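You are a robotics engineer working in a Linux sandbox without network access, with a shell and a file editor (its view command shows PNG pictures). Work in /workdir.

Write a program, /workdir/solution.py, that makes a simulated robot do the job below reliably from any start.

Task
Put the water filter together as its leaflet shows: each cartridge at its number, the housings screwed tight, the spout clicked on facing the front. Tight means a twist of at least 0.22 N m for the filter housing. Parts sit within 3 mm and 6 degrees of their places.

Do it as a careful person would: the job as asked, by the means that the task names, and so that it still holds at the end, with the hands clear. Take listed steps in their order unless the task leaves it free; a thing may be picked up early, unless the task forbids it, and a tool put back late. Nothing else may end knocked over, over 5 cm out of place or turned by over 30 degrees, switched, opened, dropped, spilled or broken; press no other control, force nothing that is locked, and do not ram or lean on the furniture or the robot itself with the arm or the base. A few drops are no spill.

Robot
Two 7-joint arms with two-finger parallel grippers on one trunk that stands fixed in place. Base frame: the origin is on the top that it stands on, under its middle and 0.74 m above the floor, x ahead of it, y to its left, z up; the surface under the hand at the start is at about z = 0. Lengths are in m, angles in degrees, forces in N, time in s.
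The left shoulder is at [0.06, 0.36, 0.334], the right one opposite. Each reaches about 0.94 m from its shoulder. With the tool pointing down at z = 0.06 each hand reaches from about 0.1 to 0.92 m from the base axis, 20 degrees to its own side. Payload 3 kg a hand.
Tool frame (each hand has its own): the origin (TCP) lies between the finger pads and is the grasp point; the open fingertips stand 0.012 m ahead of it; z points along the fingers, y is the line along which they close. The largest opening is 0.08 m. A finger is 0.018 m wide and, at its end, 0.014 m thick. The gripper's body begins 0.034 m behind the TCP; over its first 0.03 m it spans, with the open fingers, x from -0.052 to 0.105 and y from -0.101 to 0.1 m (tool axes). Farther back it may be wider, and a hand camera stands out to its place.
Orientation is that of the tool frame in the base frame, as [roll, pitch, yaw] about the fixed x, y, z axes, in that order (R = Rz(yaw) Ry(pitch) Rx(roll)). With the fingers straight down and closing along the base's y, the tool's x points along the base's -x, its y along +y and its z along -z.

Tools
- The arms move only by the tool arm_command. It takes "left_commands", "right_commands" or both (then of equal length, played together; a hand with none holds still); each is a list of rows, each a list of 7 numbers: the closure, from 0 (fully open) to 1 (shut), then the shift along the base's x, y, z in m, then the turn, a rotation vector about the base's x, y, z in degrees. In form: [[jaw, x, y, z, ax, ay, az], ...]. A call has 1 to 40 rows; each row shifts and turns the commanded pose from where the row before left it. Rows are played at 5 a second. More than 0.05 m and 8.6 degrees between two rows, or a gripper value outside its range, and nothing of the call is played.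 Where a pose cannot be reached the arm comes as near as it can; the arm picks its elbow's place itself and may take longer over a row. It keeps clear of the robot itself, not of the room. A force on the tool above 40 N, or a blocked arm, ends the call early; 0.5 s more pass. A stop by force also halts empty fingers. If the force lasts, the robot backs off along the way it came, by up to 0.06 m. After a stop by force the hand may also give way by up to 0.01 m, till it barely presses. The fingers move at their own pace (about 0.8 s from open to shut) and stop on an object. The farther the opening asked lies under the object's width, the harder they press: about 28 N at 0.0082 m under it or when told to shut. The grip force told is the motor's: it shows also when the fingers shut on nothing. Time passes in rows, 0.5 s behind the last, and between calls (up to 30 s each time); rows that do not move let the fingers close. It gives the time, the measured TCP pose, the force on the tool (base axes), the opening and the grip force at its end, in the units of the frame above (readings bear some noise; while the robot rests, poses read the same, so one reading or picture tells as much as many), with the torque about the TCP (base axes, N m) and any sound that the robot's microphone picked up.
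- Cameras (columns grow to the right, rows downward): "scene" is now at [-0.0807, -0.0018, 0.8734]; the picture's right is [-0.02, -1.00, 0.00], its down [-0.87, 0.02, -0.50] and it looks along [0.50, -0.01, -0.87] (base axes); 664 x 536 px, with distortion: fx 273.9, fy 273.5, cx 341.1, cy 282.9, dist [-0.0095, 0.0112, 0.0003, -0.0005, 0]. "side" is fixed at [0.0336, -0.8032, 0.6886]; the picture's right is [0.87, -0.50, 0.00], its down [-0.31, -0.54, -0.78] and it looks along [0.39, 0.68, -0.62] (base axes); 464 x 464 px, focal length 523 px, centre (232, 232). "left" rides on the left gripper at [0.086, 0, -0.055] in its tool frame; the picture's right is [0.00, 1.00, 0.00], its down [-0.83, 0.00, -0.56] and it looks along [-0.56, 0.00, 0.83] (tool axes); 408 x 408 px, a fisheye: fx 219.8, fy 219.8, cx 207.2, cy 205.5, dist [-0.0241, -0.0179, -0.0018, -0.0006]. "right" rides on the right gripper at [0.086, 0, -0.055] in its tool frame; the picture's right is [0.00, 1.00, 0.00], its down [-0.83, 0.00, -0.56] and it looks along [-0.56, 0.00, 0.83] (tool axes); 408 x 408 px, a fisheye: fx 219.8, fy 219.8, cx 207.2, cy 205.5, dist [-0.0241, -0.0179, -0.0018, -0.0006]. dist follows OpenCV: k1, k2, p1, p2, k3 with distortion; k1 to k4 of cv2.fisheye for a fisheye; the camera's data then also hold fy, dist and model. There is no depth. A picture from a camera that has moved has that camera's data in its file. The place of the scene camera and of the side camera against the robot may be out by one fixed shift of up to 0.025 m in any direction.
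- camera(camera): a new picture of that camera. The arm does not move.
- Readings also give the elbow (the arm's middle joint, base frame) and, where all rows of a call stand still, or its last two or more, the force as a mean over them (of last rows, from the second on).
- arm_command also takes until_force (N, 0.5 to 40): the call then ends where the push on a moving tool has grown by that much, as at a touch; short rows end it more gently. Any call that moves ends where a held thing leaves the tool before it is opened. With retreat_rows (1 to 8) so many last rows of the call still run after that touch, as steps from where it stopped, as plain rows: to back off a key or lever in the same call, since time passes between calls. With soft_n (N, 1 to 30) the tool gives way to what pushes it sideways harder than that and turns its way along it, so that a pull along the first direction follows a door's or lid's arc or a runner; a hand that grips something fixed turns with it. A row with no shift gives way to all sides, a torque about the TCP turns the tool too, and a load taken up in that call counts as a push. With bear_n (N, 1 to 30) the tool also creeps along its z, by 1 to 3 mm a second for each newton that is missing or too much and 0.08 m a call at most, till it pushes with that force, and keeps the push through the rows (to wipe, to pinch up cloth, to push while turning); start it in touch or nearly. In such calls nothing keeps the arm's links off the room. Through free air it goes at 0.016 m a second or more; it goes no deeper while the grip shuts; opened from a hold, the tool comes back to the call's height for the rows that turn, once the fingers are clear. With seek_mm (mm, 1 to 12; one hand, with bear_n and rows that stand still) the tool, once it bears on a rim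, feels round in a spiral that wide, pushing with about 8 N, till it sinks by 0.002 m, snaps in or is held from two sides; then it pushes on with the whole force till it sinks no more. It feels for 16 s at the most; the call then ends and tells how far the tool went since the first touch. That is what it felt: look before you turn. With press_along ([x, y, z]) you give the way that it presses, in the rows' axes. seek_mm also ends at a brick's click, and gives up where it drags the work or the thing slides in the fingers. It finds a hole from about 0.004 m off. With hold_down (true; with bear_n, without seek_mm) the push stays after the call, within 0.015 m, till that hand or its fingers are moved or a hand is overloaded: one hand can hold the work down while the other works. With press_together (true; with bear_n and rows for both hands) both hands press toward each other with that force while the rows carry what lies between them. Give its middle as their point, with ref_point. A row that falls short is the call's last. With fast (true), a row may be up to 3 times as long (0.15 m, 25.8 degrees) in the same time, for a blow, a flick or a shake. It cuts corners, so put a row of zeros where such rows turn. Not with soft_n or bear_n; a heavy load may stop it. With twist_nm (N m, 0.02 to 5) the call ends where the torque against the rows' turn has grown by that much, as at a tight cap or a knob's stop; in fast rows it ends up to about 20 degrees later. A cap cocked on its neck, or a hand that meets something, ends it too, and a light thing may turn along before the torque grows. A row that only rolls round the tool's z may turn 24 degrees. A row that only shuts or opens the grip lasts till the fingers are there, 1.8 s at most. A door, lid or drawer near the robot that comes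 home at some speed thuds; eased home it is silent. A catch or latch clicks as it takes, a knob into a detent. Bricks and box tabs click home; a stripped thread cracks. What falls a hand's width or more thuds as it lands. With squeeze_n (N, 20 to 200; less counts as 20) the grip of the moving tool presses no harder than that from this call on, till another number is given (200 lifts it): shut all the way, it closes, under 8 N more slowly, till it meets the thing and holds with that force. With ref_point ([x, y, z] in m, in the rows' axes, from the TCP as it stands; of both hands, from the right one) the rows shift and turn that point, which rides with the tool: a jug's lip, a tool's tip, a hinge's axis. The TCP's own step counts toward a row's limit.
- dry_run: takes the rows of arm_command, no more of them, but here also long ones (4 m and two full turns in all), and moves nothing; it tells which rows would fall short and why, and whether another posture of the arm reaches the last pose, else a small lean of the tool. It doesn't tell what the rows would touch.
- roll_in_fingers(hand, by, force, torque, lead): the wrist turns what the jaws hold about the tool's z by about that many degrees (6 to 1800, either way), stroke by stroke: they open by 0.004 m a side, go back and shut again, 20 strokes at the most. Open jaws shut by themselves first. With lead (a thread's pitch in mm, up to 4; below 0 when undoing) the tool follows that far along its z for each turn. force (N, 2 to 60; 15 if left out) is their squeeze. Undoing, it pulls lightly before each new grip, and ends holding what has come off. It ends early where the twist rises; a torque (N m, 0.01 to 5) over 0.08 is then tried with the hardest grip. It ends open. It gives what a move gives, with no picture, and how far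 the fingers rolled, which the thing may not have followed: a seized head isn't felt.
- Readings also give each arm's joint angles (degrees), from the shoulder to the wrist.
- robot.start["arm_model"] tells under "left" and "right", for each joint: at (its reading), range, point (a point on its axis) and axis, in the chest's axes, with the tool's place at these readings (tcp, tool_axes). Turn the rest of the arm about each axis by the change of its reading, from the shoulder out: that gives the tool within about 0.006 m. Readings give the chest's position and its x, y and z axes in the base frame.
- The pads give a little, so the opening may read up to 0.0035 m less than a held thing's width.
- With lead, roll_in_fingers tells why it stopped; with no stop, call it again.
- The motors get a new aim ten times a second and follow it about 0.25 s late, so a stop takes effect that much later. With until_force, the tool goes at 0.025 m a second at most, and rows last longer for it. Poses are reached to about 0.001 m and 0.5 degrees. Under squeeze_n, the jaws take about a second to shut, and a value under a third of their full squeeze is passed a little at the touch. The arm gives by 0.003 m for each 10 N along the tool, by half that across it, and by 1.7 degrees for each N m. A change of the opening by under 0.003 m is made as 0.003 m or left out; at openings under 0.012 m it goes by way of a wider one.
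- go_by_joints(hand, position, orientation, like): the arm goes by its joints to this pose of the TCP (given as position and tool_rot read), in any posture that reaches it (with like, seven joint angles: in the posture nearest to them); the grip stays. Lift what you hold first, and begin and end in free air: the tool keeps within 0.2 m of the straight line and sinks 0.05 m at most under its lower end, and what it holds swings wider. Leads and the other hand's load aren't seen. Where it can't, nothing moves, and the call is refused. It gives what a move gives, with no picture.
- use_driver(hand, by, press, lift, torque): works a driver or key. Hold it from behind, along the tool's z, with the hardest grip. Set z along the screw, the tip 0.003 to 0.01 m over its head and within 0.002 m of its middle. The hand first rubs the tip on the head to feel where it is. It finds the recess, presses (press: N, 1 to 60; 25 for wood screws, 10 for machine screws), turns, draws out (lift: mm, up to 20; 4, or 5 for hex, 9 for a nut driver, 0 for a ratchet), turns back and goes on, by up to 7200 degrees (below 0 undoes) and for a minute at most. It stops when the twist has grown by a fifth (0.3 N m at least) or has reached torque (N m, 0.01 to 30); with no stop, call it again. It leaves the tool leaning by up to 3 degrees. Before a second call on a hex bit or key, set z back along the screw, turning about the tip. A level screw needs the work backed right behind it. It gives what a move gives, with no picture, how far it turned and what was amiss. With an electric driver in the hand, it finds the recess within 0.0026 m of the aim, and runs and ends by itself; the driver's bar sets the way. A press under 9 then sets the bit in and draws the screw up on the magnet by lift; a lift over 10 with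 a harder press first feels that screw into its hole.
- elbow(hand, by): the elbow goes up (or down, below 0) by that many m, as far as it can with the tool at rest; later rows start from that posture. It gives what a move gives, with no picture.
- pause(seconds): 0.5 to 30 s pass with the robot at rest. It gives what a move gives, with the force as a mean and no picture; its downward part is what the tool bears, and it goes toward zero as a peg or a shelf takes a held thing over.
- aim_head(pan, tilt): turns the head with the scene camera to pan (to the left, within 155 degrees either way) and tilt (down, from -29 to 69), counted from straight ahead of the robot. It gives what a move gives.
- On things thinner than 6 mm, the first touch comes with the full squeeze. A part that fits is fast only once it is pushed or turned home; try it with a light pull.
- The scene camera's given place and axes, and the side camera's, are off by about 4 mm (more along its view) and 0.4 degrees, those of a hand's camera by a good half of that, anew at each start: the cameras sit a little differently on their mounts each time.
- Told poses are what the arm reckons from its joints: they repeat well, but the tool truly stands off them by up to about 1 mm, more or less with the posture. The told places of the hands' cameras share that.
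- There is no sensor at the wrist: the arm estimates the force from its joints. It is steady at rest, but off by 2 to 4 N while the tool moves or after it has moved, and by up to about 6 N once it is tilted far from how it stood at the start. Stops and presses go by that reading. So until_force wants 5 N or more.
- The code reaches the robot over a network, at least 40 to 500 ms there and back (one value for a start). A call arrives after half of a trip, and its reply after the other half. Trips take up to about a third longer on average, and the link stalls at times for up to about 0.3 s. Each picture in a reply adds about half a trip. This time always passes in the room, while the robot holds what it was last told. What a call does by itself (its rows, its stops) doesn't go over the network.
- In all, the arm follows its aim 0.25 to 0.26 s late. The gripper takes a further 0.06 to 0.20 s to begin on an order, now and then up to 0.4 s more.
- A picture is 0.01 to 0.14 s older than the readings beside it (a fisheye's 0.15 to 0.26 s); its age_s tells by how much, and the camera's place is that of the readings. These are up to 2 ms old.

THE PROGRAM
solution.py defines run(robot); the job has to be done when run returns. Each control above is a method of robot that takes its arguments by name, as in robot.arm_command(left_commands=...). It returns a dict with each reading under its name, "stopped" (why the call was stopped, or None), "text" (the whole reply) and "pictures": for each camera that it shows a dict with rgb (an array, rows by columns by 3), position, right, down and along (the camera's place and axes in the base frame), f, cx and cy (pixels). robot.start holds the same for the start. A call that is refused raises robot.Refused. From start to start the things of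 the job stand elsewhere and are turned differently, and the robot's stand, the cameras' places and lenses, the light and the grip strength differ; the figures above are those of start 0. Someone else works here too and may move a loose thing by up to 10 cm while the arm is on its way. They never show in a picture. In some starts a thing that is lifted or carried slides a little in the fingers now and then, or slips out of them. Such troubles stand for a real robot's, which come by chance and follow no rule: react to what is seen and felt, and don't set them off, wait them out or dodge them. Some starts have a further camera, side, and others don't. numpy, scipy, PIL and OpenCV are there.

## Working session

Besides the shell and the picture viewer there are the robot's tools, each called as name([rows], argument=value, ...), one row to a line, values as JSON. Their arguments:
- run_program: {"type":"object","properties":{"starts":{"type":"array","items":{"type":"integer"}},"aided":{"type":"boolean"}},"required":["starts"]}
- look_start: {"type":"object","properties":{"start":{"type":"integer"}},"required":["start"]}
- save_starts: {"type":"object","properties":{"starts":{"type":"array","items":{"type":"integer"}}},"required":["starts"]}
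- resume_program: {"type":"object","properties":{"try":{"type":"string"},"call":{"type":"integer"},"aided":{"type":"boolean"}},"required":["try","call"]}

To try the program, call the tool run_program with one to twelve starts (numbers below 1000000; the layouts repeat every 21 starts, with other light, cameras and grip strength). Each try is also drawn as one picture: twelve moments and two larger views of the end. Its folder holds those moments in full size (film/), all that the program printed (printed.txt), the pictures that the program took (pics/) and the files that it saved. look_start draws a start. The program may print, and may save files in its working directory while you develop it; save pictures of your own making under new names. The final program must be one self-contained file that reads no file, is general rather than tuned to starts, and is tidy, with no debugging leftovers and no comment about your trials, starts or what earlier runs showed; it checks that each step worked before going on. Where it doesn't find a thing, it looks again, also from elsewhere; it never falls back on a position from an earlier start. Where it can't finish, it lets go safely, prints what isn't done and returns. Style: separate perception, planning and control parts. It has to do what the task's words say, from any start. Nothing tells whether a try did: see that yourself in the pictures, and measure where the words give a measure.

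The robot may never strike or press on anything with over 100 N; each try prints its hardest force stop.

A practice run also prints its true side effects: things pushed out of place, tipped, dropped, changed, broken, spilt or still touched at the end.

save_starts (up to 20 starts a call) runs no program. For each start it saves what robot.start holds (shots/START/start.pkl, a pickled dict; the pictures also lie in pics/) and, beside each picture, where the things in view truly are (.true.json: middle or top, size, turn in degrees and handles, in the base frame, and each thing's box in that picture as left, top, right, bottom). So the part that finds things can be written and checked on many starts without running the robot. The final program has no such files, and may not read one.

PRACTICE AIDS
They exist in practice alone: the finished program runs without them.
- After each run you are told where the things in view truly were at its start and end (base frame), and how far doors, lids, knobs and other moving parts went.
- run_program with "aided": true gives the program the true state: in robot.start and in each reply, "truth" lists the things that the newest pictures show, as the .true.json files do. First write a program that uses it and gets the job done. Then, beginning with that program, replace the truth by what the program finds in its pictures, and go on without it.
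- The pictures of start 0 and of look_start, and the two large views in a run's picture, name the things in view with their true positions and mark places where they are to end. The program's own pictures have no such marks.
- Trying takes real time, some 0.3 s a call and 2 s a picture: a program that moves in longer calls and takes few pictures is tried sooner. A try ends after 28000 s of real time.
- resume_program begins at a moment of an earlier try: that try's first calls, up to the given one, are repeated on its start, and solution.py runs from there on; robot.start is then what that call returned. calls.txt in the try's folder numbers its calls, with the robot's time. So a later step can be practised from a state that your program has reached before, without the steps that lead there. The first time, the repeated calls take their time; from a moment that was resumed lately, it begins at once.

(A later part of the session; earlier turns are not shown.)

```bash
cd /workdir; cat src/a_geometry.py src/b_things.py src/c_robot.py
```

```text
"""Assembles the water filter: rings, cartridges, caps, housings, spout.

The file has five parts: geometry, the models of things and robot, perception, planning and control,
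followed by the job itself. Lengths are in metres, angles in degrees, poses are 4 x 4 matrices.
"""
import contextlib
import copy
import functools
import itertools

import cv2
import numpy as np
from scipy.ndimage import gaussian_filter
from scipy.spatial import ConvexHull
from scipy.spatial.transform import Rotation

HANDS = ("left", "right")
X, Y, Z = np.eye(3)


class Setback(Exception):
    """A step did not work out; it may be tried again."""


class Lost(Setback):
    """Something is not where it was believed to be, so the table has to be looked over again."""


class Barred(Setback):
    """An arm cannot get where it was meant to go."""


# ======================================================================================
# Geometry
# ======================================================================================

def shift(*offset):
    pose = np.eye(4)
    pose[:3, 3] = np.ravel(offset)
    return pose


def turn(axis, degrees=1.0):
    pose = np.eye(4)
    pose[:3, :3] = Rotation.from_rotvec(np.multiply(axis, degrees), degrees=True).as_matrix()
    return pose


def frame(position, axes):
    pose = shift(position)
    pose[:3, :3] = axes
    return pose


def inverse(pose):
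    return frame(-pose[:3, 3] @ pose[:3, :3], pose[:3, :3].T)


def carry(pose, points):
    """Points moved by one pose, or by each of a stack of poses."""
    offset = pose[:3, 3] if pose.ndim == 2 else pose[:, None, :3, 3]
    return points @ np.swapaxes(pose[..., :3, :3], -1, -2) + offset


def length(vectors):
    return np.sqrt(np.einsum("...i,...i", vectors, vectors))


def unit(vectors):
    return vectors / (length(vectors)[..., None] + 1e-12)


def angle_between(a, b):
    return np.degrees(np.arccos(np.clip(unit(a) @ unit(b), -1, 1)))


def heading(vector):
    return np.degrees(np.arctan2(vector[1], vector[0]))


def rotation_vectors(rotations):
    """Axis times angle, in radians, for a stack of rotation matrices."""
    sines = (rotations[:, (2, 0, 1), (1, 2, 0)] - rotations[:, (1, 2, 0), (2, 0, 1)]) / 2
    return unit(sines) * np.arctan2(length(sines), (np.trace(rotations, axis1=1, axis2=2) - 1) / 2)[:, None]


def step_between(start, goal):
    """Shift and rotation vector, in the base's axes, that lead from one pose to another."""
    rotation = Rotation.from_matrix(goal[:3, :3] @ start[:3, :3].T)
    return np.r_[goal[:3, 3] - start[:3, 3], rotation.as_rotvec(degrees=True)]


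def stepped(pose, step):
    return frame(pose[:3, 3] + step[:3], turn(step[3:])[:3, :3] @ pose[:3, :3])


def pointing_down(yaw, tilt=0.0):
    """Tool orientation: fingers down, then tilted about their closing line, then turned about z."""
    return turn(Z, yaw) @ turn(Y, 180 + tilt)


def ramp(values, start, end):
    """0 at start, 1 at end, level beyond."""
    return np.clip((values - start) / (end - start), 0, 1)


def ring_of(count):
    angles = np.arange(count) * 2 * np.pi / count
    return np.c_[np.cos(angles), np.sin(angles), np.zeros(count)]


class Block:
    def __init__(self, low, high, axes=np.eye(3)):
        self.middle, self.half, self.axes = np.add(low, high) / 2, np.abs(np.subtract(high, low)) / 2, axes

    def distance(self, points):
        excess = np.abs(points @ self.axes - self.middle) - self.half
        deepest = np.maximum(np.maximum(excess[..., 0], excess[..., 1]), excess[..., 2])
        return length(np.maximum(excess, 0)) + np.minimum(deepest, 0)

    def skin(self):
        lattice = np.array(list(itertools.product(np.linspace(-1, 1, 9), repeat=3)))
        return (self.middle + self.half * lattice[(np.abs(lattice) == 1).sum(1) >= 2]) @ self.axes.T


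class Drum:
    """An upright cylinder, or a tube where a bore is given."""

    def __init__(self, radius, bottom, top, at=(0.0, 0.0), bore=None):
        self.radius, self.bottom, self.top, self.at, self.bore = radius, bottom, top, at, bore

    def distance(self, points):
        reach = np.hypot(points[..., 0] - self.at[0], points[..., 1] - self.at[1])
        side = reach - self.radius if self.bore is None else np.maximum(reach - self.radius, self.bore - reach)
        end = np.maximum(self.bottom - points[..., 2], points[..., 2] - self.top)
        return np.hypot(np.maximum(side, 0), np.maximum(end, 0)) + np.minimum(np.maximum(side, end), 0)

    def skin(self):
        return np.vstack([ring_of(16) * self.radius + (*self.at, z) for z in (self.bottom, self.top)])


class Rod:
    def __init__(self, start, end, radius):
        self.start, self.span, self.radius = np.array(start), np.subtract(end, start), radius

    def distance(self, points):
        offset = points - self.start
        share = np.clip(offset @ self.span / (self.span @ self.span), 0, 1)
        return length(offset - share[..., None] * self.span) - self.radius

    def skin(self):
        star = np.vstack([np.eye(3), -np.eye(3)]) * self.radius
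        return np.vstack([self.start + star, self.start + self.span + star])


class Hull:
    def __init__(self, corners):
        self.planes = np.unique(ConvexHull(corners).equations.round(6), axis=0)

    def distance(self, points):
        return (points @ self.planes[:, :3].T + self.planes[:, 3]).max(-1)


def nearest_surface(solids, points):
    return np.min([solid.distance(points) for solid in solids], axis=0)


# ======================================================================================
# Models of the things
# ======================================================================================

# Weights of red, green and blue under which a surface is brighter than what lies around it.
TONES = {"red": (1, -1, 0), "orange": (1, 0, -1), "wood": (1, 0, -1), "green": (-0.5, 1, -0.5), "blue": (-1, 0, 1),
         "white": (0.33, 0.33, 0.33), "black": (-0.33, -0.33, -0.33), "steel": (0, 0, 0)}
OUTLINE = np.dtype([("point", float, 3), ("tangent", float, 3), ("radius", float), ("side", float),
                    ("tone", float, 3), ("silhouette", bool)])


def outline(points, tangents, colour, radius=0.0, sides=(1, -1), silhouette=True):
    """Samples of a curve, thickened by a radius, whose borders show as edges in a picture."""
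    samples = np.zeros((len(sides), len(points)), OUTLINE)
    samples["point"], samples["tangent"], samples["radius"] = points, unit(np.asarray(tangents, float)), radius
    samples["side"], samples["tone"], samples["silhouette"] = np.array(sides)[:, None], TONES[colour], silhouette
    return samples.ravel()


def rim(radius, z, colour, rounding=0.0, at=(0.0, 0.0), count=32, **options):
    spokes = ring_of(count)
    return outline(spokes * (radius - rounding) + (*at, z), np.cross(Z, spokes), colour, rounding, **options)


def flanks(radius, bottom, top, colour, at=(0.0, 0.0)):
    count = max(2, round((top - bottom) / 0.005))
    return outline(np.linspace((*at, bottom), (*at, top), count), Z, colour, radius)


def border(corners, colour, spacing=0.005, closed=True, inset=0.003):
    """The straight edges of a flat patch whose corners run anticlockwise as seen by the camera."""
    corners, edges = np.array(corners, float), []
    for start, end in zip(corners, np.roll(corners, -1, 0) if closed else corners[1:]):
        along, count = unit(end - start), max(2, round(np.linalg.norm(end - start) / spacing))
        points = np.linspace(start + inset * along, end - inset * along, count)
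        edges.append(outline(points, along, colour, sides=(1,), silhouette=False))
    return np.concatenate(edges)


def rectangle(x, y, z, depth, width):
    return [(x + a * depth / 2, y + b * width / 2, z) for a, b in ((-1, -1), (1, -1), (1, 1), (-1, 1))]


def filling(radius, bottom, top, levels, at=(0.0, 0.0)):
    """Points inside an upright cylinder."""
    spokes = np.vstack([ring_of(6), np.zeros(3)]) * radius
    return np.vstack([spokes + (*at, z) for z in np.linspace(bottom, top, levels)])


def grid(xs, ys, z):
    return np.array([(x, y, z) for x in xs for y in ys])


class Kind:
    """What things of one sort have in common. The frame's origin is the middle of the foot, z points up."""

    def __init__(self, name, radius, height, solids, edges, colours, bounds=None, symmetric=True):
        self.name, self.radius, self.height, self.symmetric = name, radius, height, symmetric
        self.solids, self.edges, self.colours = solids, np.concatenate(edges), colours
        self.bounds = Block(*(bounds or ((-radius, -radius, 0), (radius, radius, height))))
        self.middle = np.array([0, 0, height / 2])
        self.flesh = np.vstack([points for _, points, weight in colours if weight > 0])
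        self.weight = sum(max(weight, 0) for _, _, weight in colours)
        self.skin = np.vstack([solid.skin() for solid in solids])
        self.lying = shift(0, 0, radius) @ turn(Y, 90) @ shift(-self.middle)
        self.inverted = shift(0, 0, height) @ turn(X, 180)


class Thing:
    def __init__(self, kind, pose):
        self.kind, self.pose = kind, pose

    @property
    def middle(self):
        return carry(self.pose, self.kind.middle)

    @property
    def lean(self):
        return angle_between(self.pose[:3, 2], Z)

    @property
    def floor(self):
        return carry(self.pose, self.kind.skin)[:, 2].min()

    @property
    def is_askew(self):
        return min(abs(self.lean - lean) for lean in (0, 90, SPOUT_LEAN, 180)) > 0.1

    def reversed(self):
        """The thing in the same place with its ends swapped."""
        return Thing(self.kind, self.pose @ self.kind.inverted)

    def distance(self, points):
        local = carry(inverse(self.pose), points)
        distance = self.kind.bounds.distance(local)
        near = distance < 0.06
        if near.any():
            distance[near] = nearest_surface(self.kind.solids, local[near])
        return distance

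    def rests_on(self, other):
        return other.distance(self.middle[None] * (1, 1, 0) + self.floor * Z)[0] < 0.008 < self.floor


DECK = 0.038
NECK_RADIUS, NECK_TOP, PEG_TOP = 0.0203, 0.054, 0.060
NECKS = [(0.0, 0.09), (0.0, 0.0), (0.0, -0.09)]
NIPPLE, NIPPLE_TOP = (0.0, -0.155), 0.052
BODY_MIDDLE = -0.022
LABEL_X = -0.0408
RING_RADIUS, RING_WALL = 0.0235, 0.0025
REST_TOP = 0.018
SPOUT_LEAN = 94
NUMBER_TOP = np.array([0.056, 0.058, 0.06, 0.062])
CAP_RIM, CAP_HOLLOW = (0.0182, 0.017), (0.016, 0.015, 0.0135)
LEAFLET_AXES = turn(Y, 27)[:3, :3]
SPOUT_TUBE = np.array([(-0.011, 0, 0.051), (-0.03, 0, 0.055), (-0.043, 0, 0.058), (-0.054, 0, 0.055),
                       (-0.058, 0, 0.049), (-0.06, 0, 0.04)])


def base_kind():
    """Its origin lies under the middle neck; the labels face -x."""
    raised = [Drum(NECK_RADIUS, DECK, NECK_TOP, at, bore=0.0175) for at in NECKS]
    raised += [Drum(0.005, DECK, PEG_TOP, at) for at in NECKS] + [Drum(0.005, DECK, NIPPLE_TOP, NIPPLE)]
    low, high = (-0.055, BODY_MIDDLE - 0.16, 0), (0.055, BODY_MIDDLE + 0.16, DECK)
    inlet = Block((0.013, high[1], 0.012), (0.027, high[1] + 0.014, 0.026))
    edges = [border(rectangle(0, BODY_MIDDLE, DECK - 0.003, 0.1096, 0.3196), "white", 0.012, inset=0.01),
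             border(rectangle(LABEL_X, NECKS[1][1], DECK, 0.0162, 0.0366), "green", 0.003),
             border(rectangle(LABEL_X, NECKS[2][1], DECK, 0.0162, 0.0366), "black", 0.003)]
    edges += [rim(0.0175, NECK_TOP, "black", at=at, sides=(1,), silhouette=False) for at in NECKS]
    colours = [("white", grid((0.045,), np.linspace(-0.17, 0.13, 11), DECK), 1),
               ("white", grid((-0.04, 0), (-0.172, -0.13, -0.045, 0.045, 0.128), DECK), 1),
               ("green", grid((LABEL_X,), NECKS[1][1] + np.array([-0.012, 0.012]), DECK), 0.5),
               ("white", grid((LABEL_X,), NECKS[2][1] + np.array([-0.013, 0.013]), DECK), -0.5),
               ("white", grid((-0.085, 0.085), np.linspace(-0.17, 0.13, 7), 0.02), -0.5)]
    return Kind("base", 0.19, PEG_TOP, [Block(low, high), inlet] + raised, edges, colours,
                bounds=(low, (0.055, high[1] + 0.014, PEG_TOP)), symmetric=False)


def leaflet_kind():
    """Its origin is the middle of its lower edge; the printed face looks along -x."""
    def on_face(across, up):
        return grid((0,), across, 0) + up * LEAFLET_AXES[:, 2]

    solids = [Block((0, -0.21, 0), (0.012, 0.21, 0.297), LEAFLET_AXES), Block((0.12, -0.21, 0), (0.195, 0.21, 0.25))]
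    corners = np.vstack([on_face((0.21,), 0.12), on_face((0.21, -0.21), 0), on_face((-0.21,), 0.12)])
    across = np.linspace(-0.195, 0.195, 9)
    colours = [("white", np.vstack([on_face(across, up) for up in (0.01, 0.04, 0.08)]), 1),
               ("white", grid((-0.02,), across, 0), -0.6), ("white", grid((0.0, 0.02), (-0.235, 0.235), 0), -0.4)]
    return Kind("leaflet", 0.22, 0.265, solids, [border(corners, "white", 0.015, closed=False, inset=0.01)], colours,
                bounds=((0, -0.21, 0), (0.195, 0.21, 0.265)), symmetric=False)


def rest_kind():
    solids = [Block((-0.105, -0.011, 0), (0.105, 0.011, REST_TOP))]
    solids += [Block((x - 0.008, -0.035, 0), (x + 0.008, 0.035, 0.008)) for x in (-0.095, 0.095)]
    colours = [("wood", grid(np.linspace(-0.1, 0.1, 17), (-0.005, 0.005), REST_TOP), 1),
               ("wood", grid((-0.095, 0.095), (-0.028, 0.028), 0.006), 0.3)]
    return Kind("rest", 0.11, REST_TOP, solids, [border(rectangle(0, 0, REST_TOP, 0.21, 0.022), "wood", 0.01)], colours,
                bounds=((-0.105, -0.035, 0), (0.105, 0.035, REST_TOP)), symmetric=False)


def ring_kind():
    outer = RING_RADIUS + RING_WALL
    return Kind("ring", outer, 2 * RING_WALL, [Drum(outer, 0, 2 * RING_WALL, bore=RING_RADIUS - RING_WALL)],
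                [rim(outer, RING_WALL, "red", RING_WALL, silhouette=False)],
                [("red", ring_of(24) * RING_RADIUS + RING_WALL * Z, 1)])


def cartridge_kind(number, colour):
    radius, height = 0.0168, 0.095
    side = "steel" if colour == "white" else colour
    edges = [flanks(radius, 0.004, height - 0.004, side), rim(radius, 0, side), rim(radius, height, colour)]
    edges += [rim(0.0065, z, "black", count=14, sides=(side,), silhouette=False) for z, side in ((height, 1), (0, -1))]
    around = np.vstack([ring_of(8) * 0.036 + z * Z for z in (0.01, height - 0.01)])
    colours = [(colour, filling(0.012, 0.006, height - 0.006, 6), 1), (colour, around, -0.8)]
    if colour == "white":
        colours.append((colour, ring_of(8) * 0.012 + height * Z, 1))
    return Kind(f"cartridge {number}", radius, height, [Drum(radius, 0, height)], edges, colours)


def cap_kind():
    radius, height = 0.0197, 0.014
    edges = [flanks(radius, 0.003, height - 0.003, "orange"), rim(radius, 0, "orange"), rim(radius, height, "orange")]
    return Kind("cap", radius, height, [Drum(radius, 0, height)], edges, [("orange", filling(0.016, 0.003, 0.011, 2), 1)])


def housing_kind():
    radius, band, height = 0.026, 0.025, 0.104
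    solids = [Drum(radius, 0, 0.012), Drum(0.0235, 0, height), Drum(band, 0.076, 0.1)]
    edges = [rim(radius, 0, "blue"), flanks(radius, 0.002, 0.01, "blue"), flanks(band, 0.079, 0.097, "blue"),
             rim(band, 0.076, "blue", sides=(1,), silhouette=False), rim(band, 0.1, "blue"), rim(0.022, height, "blue")]
    colours = [("blue", filling(0.02, 0.08, 0.098, 3), 1), ("blue", ring_of(10) * 0.0235 + 0.006 * Z, 0.5),
               ("glass", filling(0.016, 0.025, 0.06, 3), 0.5)]
    return Kind("housing", radius, height, solids, edges, colours)


def spout_kind():
    """Its tube points along -x."""
    solids = [Drum(0.0147, 0, 0.015), Drum(0.0108, 0, 0.063)]
    solids += [Rod(start, end, 0.00375) for start, end in zip(SPOUT_TUBE, SPOUT_TUBE[1:])]
    tube = np.vstack([np.linspace(start, end, 3, endpoint=False) for start, end in zip(SPOUT_TUBE, SPOUT_TUBE[1:])])
    edges = [rim(0.0147, 0, "steel", count=14), flanks(0.0147, 0.002, 0.012, "steel"), flanks(0.0108, 0.03, 0.058, "steel"),
             outline(tube, np.gradient(tube, axis=0), "steel", 0.00375)]
    edges += [rim(radius, z, "steel", count=18, sides=(1,), silhouette=False) for radius, z in ((0.0145, 0.0147), (0.0082, 0.0628))]
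    colours = [("steel", np.vstack([filling(0.011, 0.004, 0.012, 2), filling(0.007, 0.025, 0.058, 3)]), 1),
               ("steel", tube[2:], 1), ("steel", grid((0.035, -0.085), (-0.02, 0.02), 0.01), -0.5)]
    return Kind("spout", 0.015, 0.063, solids, edges, colours,
                bounds=((-0.064, -0.015, 0), (0.015, 0.015, 0.063)), symmetric=False)


BASE, LEAFLET, REST, RING, CAP, HOUSING, SPOUT = (
    base_kind(), leaflet_kind(), rest_kind(), ring_kind(), cap_kind(), housing_kind(), spout_kind())
SPOUT.lying = shift(0, 0, 0.0128) @ turn(Y, SPOUT_LEAN) @ shift(-SPOUT.middle)
LYING_SPOUTS = [SPOUT.lying @ turn(Z, roll) for roll in (90, -90)]
CARTRIDGES = [cartridge_kind(number + 1, colour) for number, colour in enumerate(("white", "green", "black"))]


def load_balls(load):
    """Balls that cover a part, in the frame in which its pose is given."""
    kind = load.kind
    if kind is RING:
        balls = np.c_[ring_of(10) * RING_RADIUS + RING_WALL * Z, np.full(10, 0.004)]
    else:
        radius = min(0.45 * kind.radius, kind.height / 2)
        levels = np.linspace(radius, kind.height - radius, int(kind.height / 0.02) + 1)
        balls = np.vstack([np.c_[ring_of(6) * (kind.radius - radius) + z * Z, np.full(6, radius)] for z in levels])
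    if kind is SPOUT:
        balls = np.vstack([balls, np.c_[SPOUT_TUBE, np.full(len(SPOUT_TUBE), 0.005)]])
    return np.c_[carry(load.pose, balls[:, :3]), balls[:, 3]]


class Seat:
    """Where a part belongs, in the base's frame, and from how far above it the part begins to engage."""

    def __init__(self, name, kind, at, floor, entry):
        self.name, self.kind, self.pose, self.entry = name, kind, shift(*at, floor), entry - floor


CARTRIDGE_TOP, CAP_TOP, THREAD_LENGTH, THREAD_PITCH = 0.133, 0.139, 0.009, 0.003
SEATS = ([Seat(f"ring {n}", RING, at, DECK, PEG_TOP) for n, at in enumerate(NECKS, 1)]
         + [Seat(kind.name, kind, at, DECK, PEG_TOP) for kind, at in zip(CARTRIDGES, NECKS)]
         + [Seat(f"cap {n}", CAP, at, CAP_TOP - CAP.height, CARTRIDGE_TOP) for n, at in enumerate(NECKS, 1)]
         + [Seat(f"housing {n}", HOUSING, at, DECK + RING.height, CAP_TOP) for n, at in enumerate(NECKS, 1)]
         + [Seat("spout", SPOUT, NIPPLE, DECK, NIPPLE_TOP)])


# ======================================================================================
# Model of the robot
# ======================================================================================

def row_of_balls(start, end, radius, count):
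    return np.c_[np.linspace(start, end, count), np.full(count, radius)]


HAND_BALLS = np.vstack(
    [row_of_balls((x, -0.09, -0.045), (x, 0.09, -0.045), 0.012, 11) for x in (-0.011, 0.011)]
    + [row_of_balls((0, -0.076, -0.075), (0, 0.076, -0.075), 0.029, 7),
       row_of_balls((0, -0.06, -0.125), (0, 0.06, -0.125), 0.028, 2),
       row_of_balls((0.04, 0, -0.088), (0.075, 0, -0.075), 0.014, 3),
       row_of_balls((0.095, 0, -0.061), (0.095, 0, -0.061), 0.02, 1)]
    + [row_of_balls((-0.041, y, -0.054), (-0.041, y, -0.074), 0.013, 2) for y in (-0.008, 0.008)])
COARSE_HAND = np.vstack([row_of_balls((0, -0.076, -0.06), (0, 0.076, -0.06), 0.028, 5),
                         row_of_balls((0, -0.07, -0.105), (0, 0.07, -0.105), 0.03, 2),
                         [(-0.036, 0, -0.062, 0.022), (0.055, 0, -0.083, 0.018), (0.095, 0, -0.061, 0.02)]])
FINGER_BALLS = np.array([(x, y, z, 0.005) for x in (-0.0045, 0.0045)
                         for y, z in ((0.005, 0.007), (0.0115, 0.007), (0.005, -0.002), (0.014, -0.003),
                                      (0.007, -0.011), (0.019, -0.012), (0.025, -0.021), (0.014, -0.022))])
PEDESTAL = np.vstack([ring_of(12) * 0.073, ring_of(12) * 0.06 + 0.14 * Z, grid((-0.15,), (-0.05, 0.05), 0.09)]
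                     + [grid((x,), (-y, y), z) for x, y in ((0.008, 0.094), (-0.008, 0.095), (-0.15, 0.07))
                        for z in (0, 0.014)])
POST = [Drum(0.05, 0, 0.06), Block((-0.11, -0.028, 0.06), (0.075, 0.028, 0.115)),
        Rod((0, 0, 0.1), (-0.1, 0, 0.85), 0.018), Rod((-0.1, 0, 0.8), (-0.1, 0, 0.9), 0.09)]

STAND_BALLS = np.vstack([row_of_balls((0, 0, 0.02), (0, 0, 0.14), 0.075, 3), row_of_balls((-0.08, 0, 0.04), (-0.08, 0, 0.04), 0.09, 1)]
                        + [row_of_balls((0, y, 0.005), (-0.06, y, 0.005), 0.028, 3) for y in (-0.075, 0.075)])
POST_BALLS = np.vstack([row_of_balls((0, 0, 0.01), (0, 0, 0.05), 0.058, 2), row_of_balls((-0.1, 0, 0.1), (0.06, 0, 0.1), 0.035, 6),
                        row_of_balls((0, 0, 0.1), (-0.06, 0, 0.55), 0.025, 15)])


def finger_balls(gap):
    one = FINGER_BALLS + (0, gap / 2, 0, 0)
    return np.vstack([one, one * (1, -1, 1, 1)])


class Arm:
    """Kinematics of one arm, and its body as a set of balls."""

    def __init__(self, hand, start):
        model = start["arm_model"][hand]
        chest = frame(start["chest position"], np.transpose(start["chest axes"]))
        self.axis = unit(np.array(model["axis"]) @ chest[:3, :3].T)
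        self.point = carry(chest, np.array(model["point"]))
        self.at = np.array(model["at"])
        self.low, self.high = np.transpose(model["range"])
        self.tool = chest @ frame(model["tcp"], Rotation.from_matrix(np.transpose(model["tool_axes"])).as_matrix())
        self.roll_sense = np.sign(self.axis[6] @ self.tool[:3, 2])
        self.skew = np.cross(np.eye(3), self.axis[:, None])
        self.shoulder = self.point[1]
        self.pedestal = Hull(PEDESTAL + self.shoulder * (1, 1, 0))
        self.link_of_ball, self.balls = self._body()

    def _body(self):
        shoulder, elbow, wrist, side = self.point[1], self.point[3], self.point[4], self.axis
        upper = unit(self.point[2] - shoulder)
        fore = side[4] * np.sign(side[4] @ (wrist - elbow))
        tcp, along = self.tool[:3, 3], self.tool[:3, 2]
        body = [(0, shoulder - 0.075 * side[1], 0.056), (0, shoulder - 0.03 * side[1], 0.06),
                (0, shoulder - 0.06 * Z - 0.04 * side[1], 0.058), (0, shoulder - 0.12 * Z, 0.06),
                (0, shoulder - 0.17 * Z, 0.06),
                (1, shoulder + 0.03 * side[1], 0.058), (1, shoulder + 0.075 * side[1], 0.056),
                (1, shoulder + 0.06 * upper + 0.04 * side[1], 0.058), (1, shoulder + 0.12 * upper, 0.058),
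                (1, shoulder + 0.17 * upper, 0.058),
                (2, shoulder + 0.22 * upper, 0.06), (2, shoulder + 0.26 * upper, 0.055),
                (2, elbow + 0.02 * side[3], 0.055), (2, elbow + 0.06 * side[3], 0.053),
                (3, elbow - 0.02 * side[3], 0.055), (3, elbow - 0.06 * side[3], 0.053),
                (3, wrist - 0.33 * fore, 0.055), (3, wrist - 0.28 * fore, 0.057),
                (4, wrist - 0.22 * fore, 0.056), (4, wrist - 0.18 * fore + 0.04 * side[5], 0.046),
                (4, wrist - 0.125 * fore + 0.068 * side[5], 0.042), (4, wrist - 0.065 * fore + 0.078 * side[5], 0.044),
                (4, wrist + 0.03 * side[5], 0.052), (4, wrist + 0.08 * side[5], 0.05),
                (5, wrist - 0.008 * side[5], 0.052), (5, tcp - 0.245 * along, 0.047), (5, tcp - 0.2 * along, 0.047),
                (6, tcp - 0.165 * along, 0.046), (6, tcp - 0.135 * along, 0.046)]
        return np.array([b[0] for b in body]), np.array([[*b[1], b[2]] for b in body])

    def links(self, joints):
        angle = np.radians(np.atleast_2d(joints) - self.at)[..., None, None]
        rotation = np.eye(3) + np.sin(angle) * self.skew + (1 - np.cos(angle)) * (self.skew @ self.skew)
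        links = np.zeros(rotation.shape[:2] + (4, 4))
        links[..., :3, :3], links[..., 3, 3] = rotation, 1
        links[..., :3, 3] = self.point - (rotation @ self.point[..., None])[..., 0]
        for joint in range(1, 7):
            links[:, joint] = links[:, joint - 1] @ links[:, joint]
        return links

    def tool_poses(self, joints):
        return self.links(joints)[:, 6] @ self.tool

    def placed_balls(self, joints, tool_balls):
        """Middles (postures x balls x 3) and radii of the arm's balls, followed by those that ride on the tool."""
        links = self.links(joints)
        placed = [carry(links[:, link], self.balls[self.link_of_ball == link, :3]) for link in range(7)]
        placed.append(carry(links[:, 6] @ self.tool, tool_balls[:, :3]))
        return np.concatenate(placed, axis=1), np.r_[self.balls[:, 3], tool_balls[:, 3]]

    def solve(self, goals, joints, rounds=30, margin=5.0):
        """Postures that reach the goals by the least joint motion from the given ones, and which of them do."""
        solutions = np.array(np.atleast_2d(joints), float)
        goals = np.broadcast_to(goals, (len(solutions), 4, 4))
        low, high = self.low + margin, self.high - margin
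        open_cases, misses = np.arange(len(solutions)), np.zeros(len(solutions))
        for _ in range(rounds):
            joints = solutions[open_cases]
            links = self.links(joints)
            tool = links[:, 6] @ self.tool
            twist = rotation_vectors(goals[open_cases, :3, :3] @ tool[:, :3, :3].transpose(0, 2, 1))
            error = np.c_[goals[open_cases, :3, 3] - tool[:, :3, 3], 0.3 * twist]
            misses[open_cases] = size = np.linalg.norm(error, axis=1)
            axes = (links[..., :3, :3] @ self.axis[..., None])[..., 0]
            points = (links[..., :3, :3] @ self.point[..., None])[..., 0] + links[..., :3, 3]
            jacobian = np.concatenate([np.cross(axes, tool[:, None, :3, 3] - points), 0.3 * axes], -1)
            pull = (jacobian @ error[..., None])[..., 0]
            jacobian *= ~((joints <= low) & (pull < 0) | (joints >= high) & (pull > 0))[..., None]
            normal = jacobian.transpose(0, 2, 1) @ jacobian + (1e-5 + 0.05 * size ** 2)[:, None, None] * np.eye(6)
            change = np.degrees(jacobian @ np.linalg.solve(normal, error[..., None]))[..., 0]
            change *= np.minimum(1, 25 / (np.abs(change).max(1, keepdims=True) + 1e-9))
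            solutions[open_cases] = np.clip(joints + change, low, high)
            open_cases = open_cases[size > 3e-4]
            if not len(open_cases):
                break
        return solutions, misses < 1e-3
```

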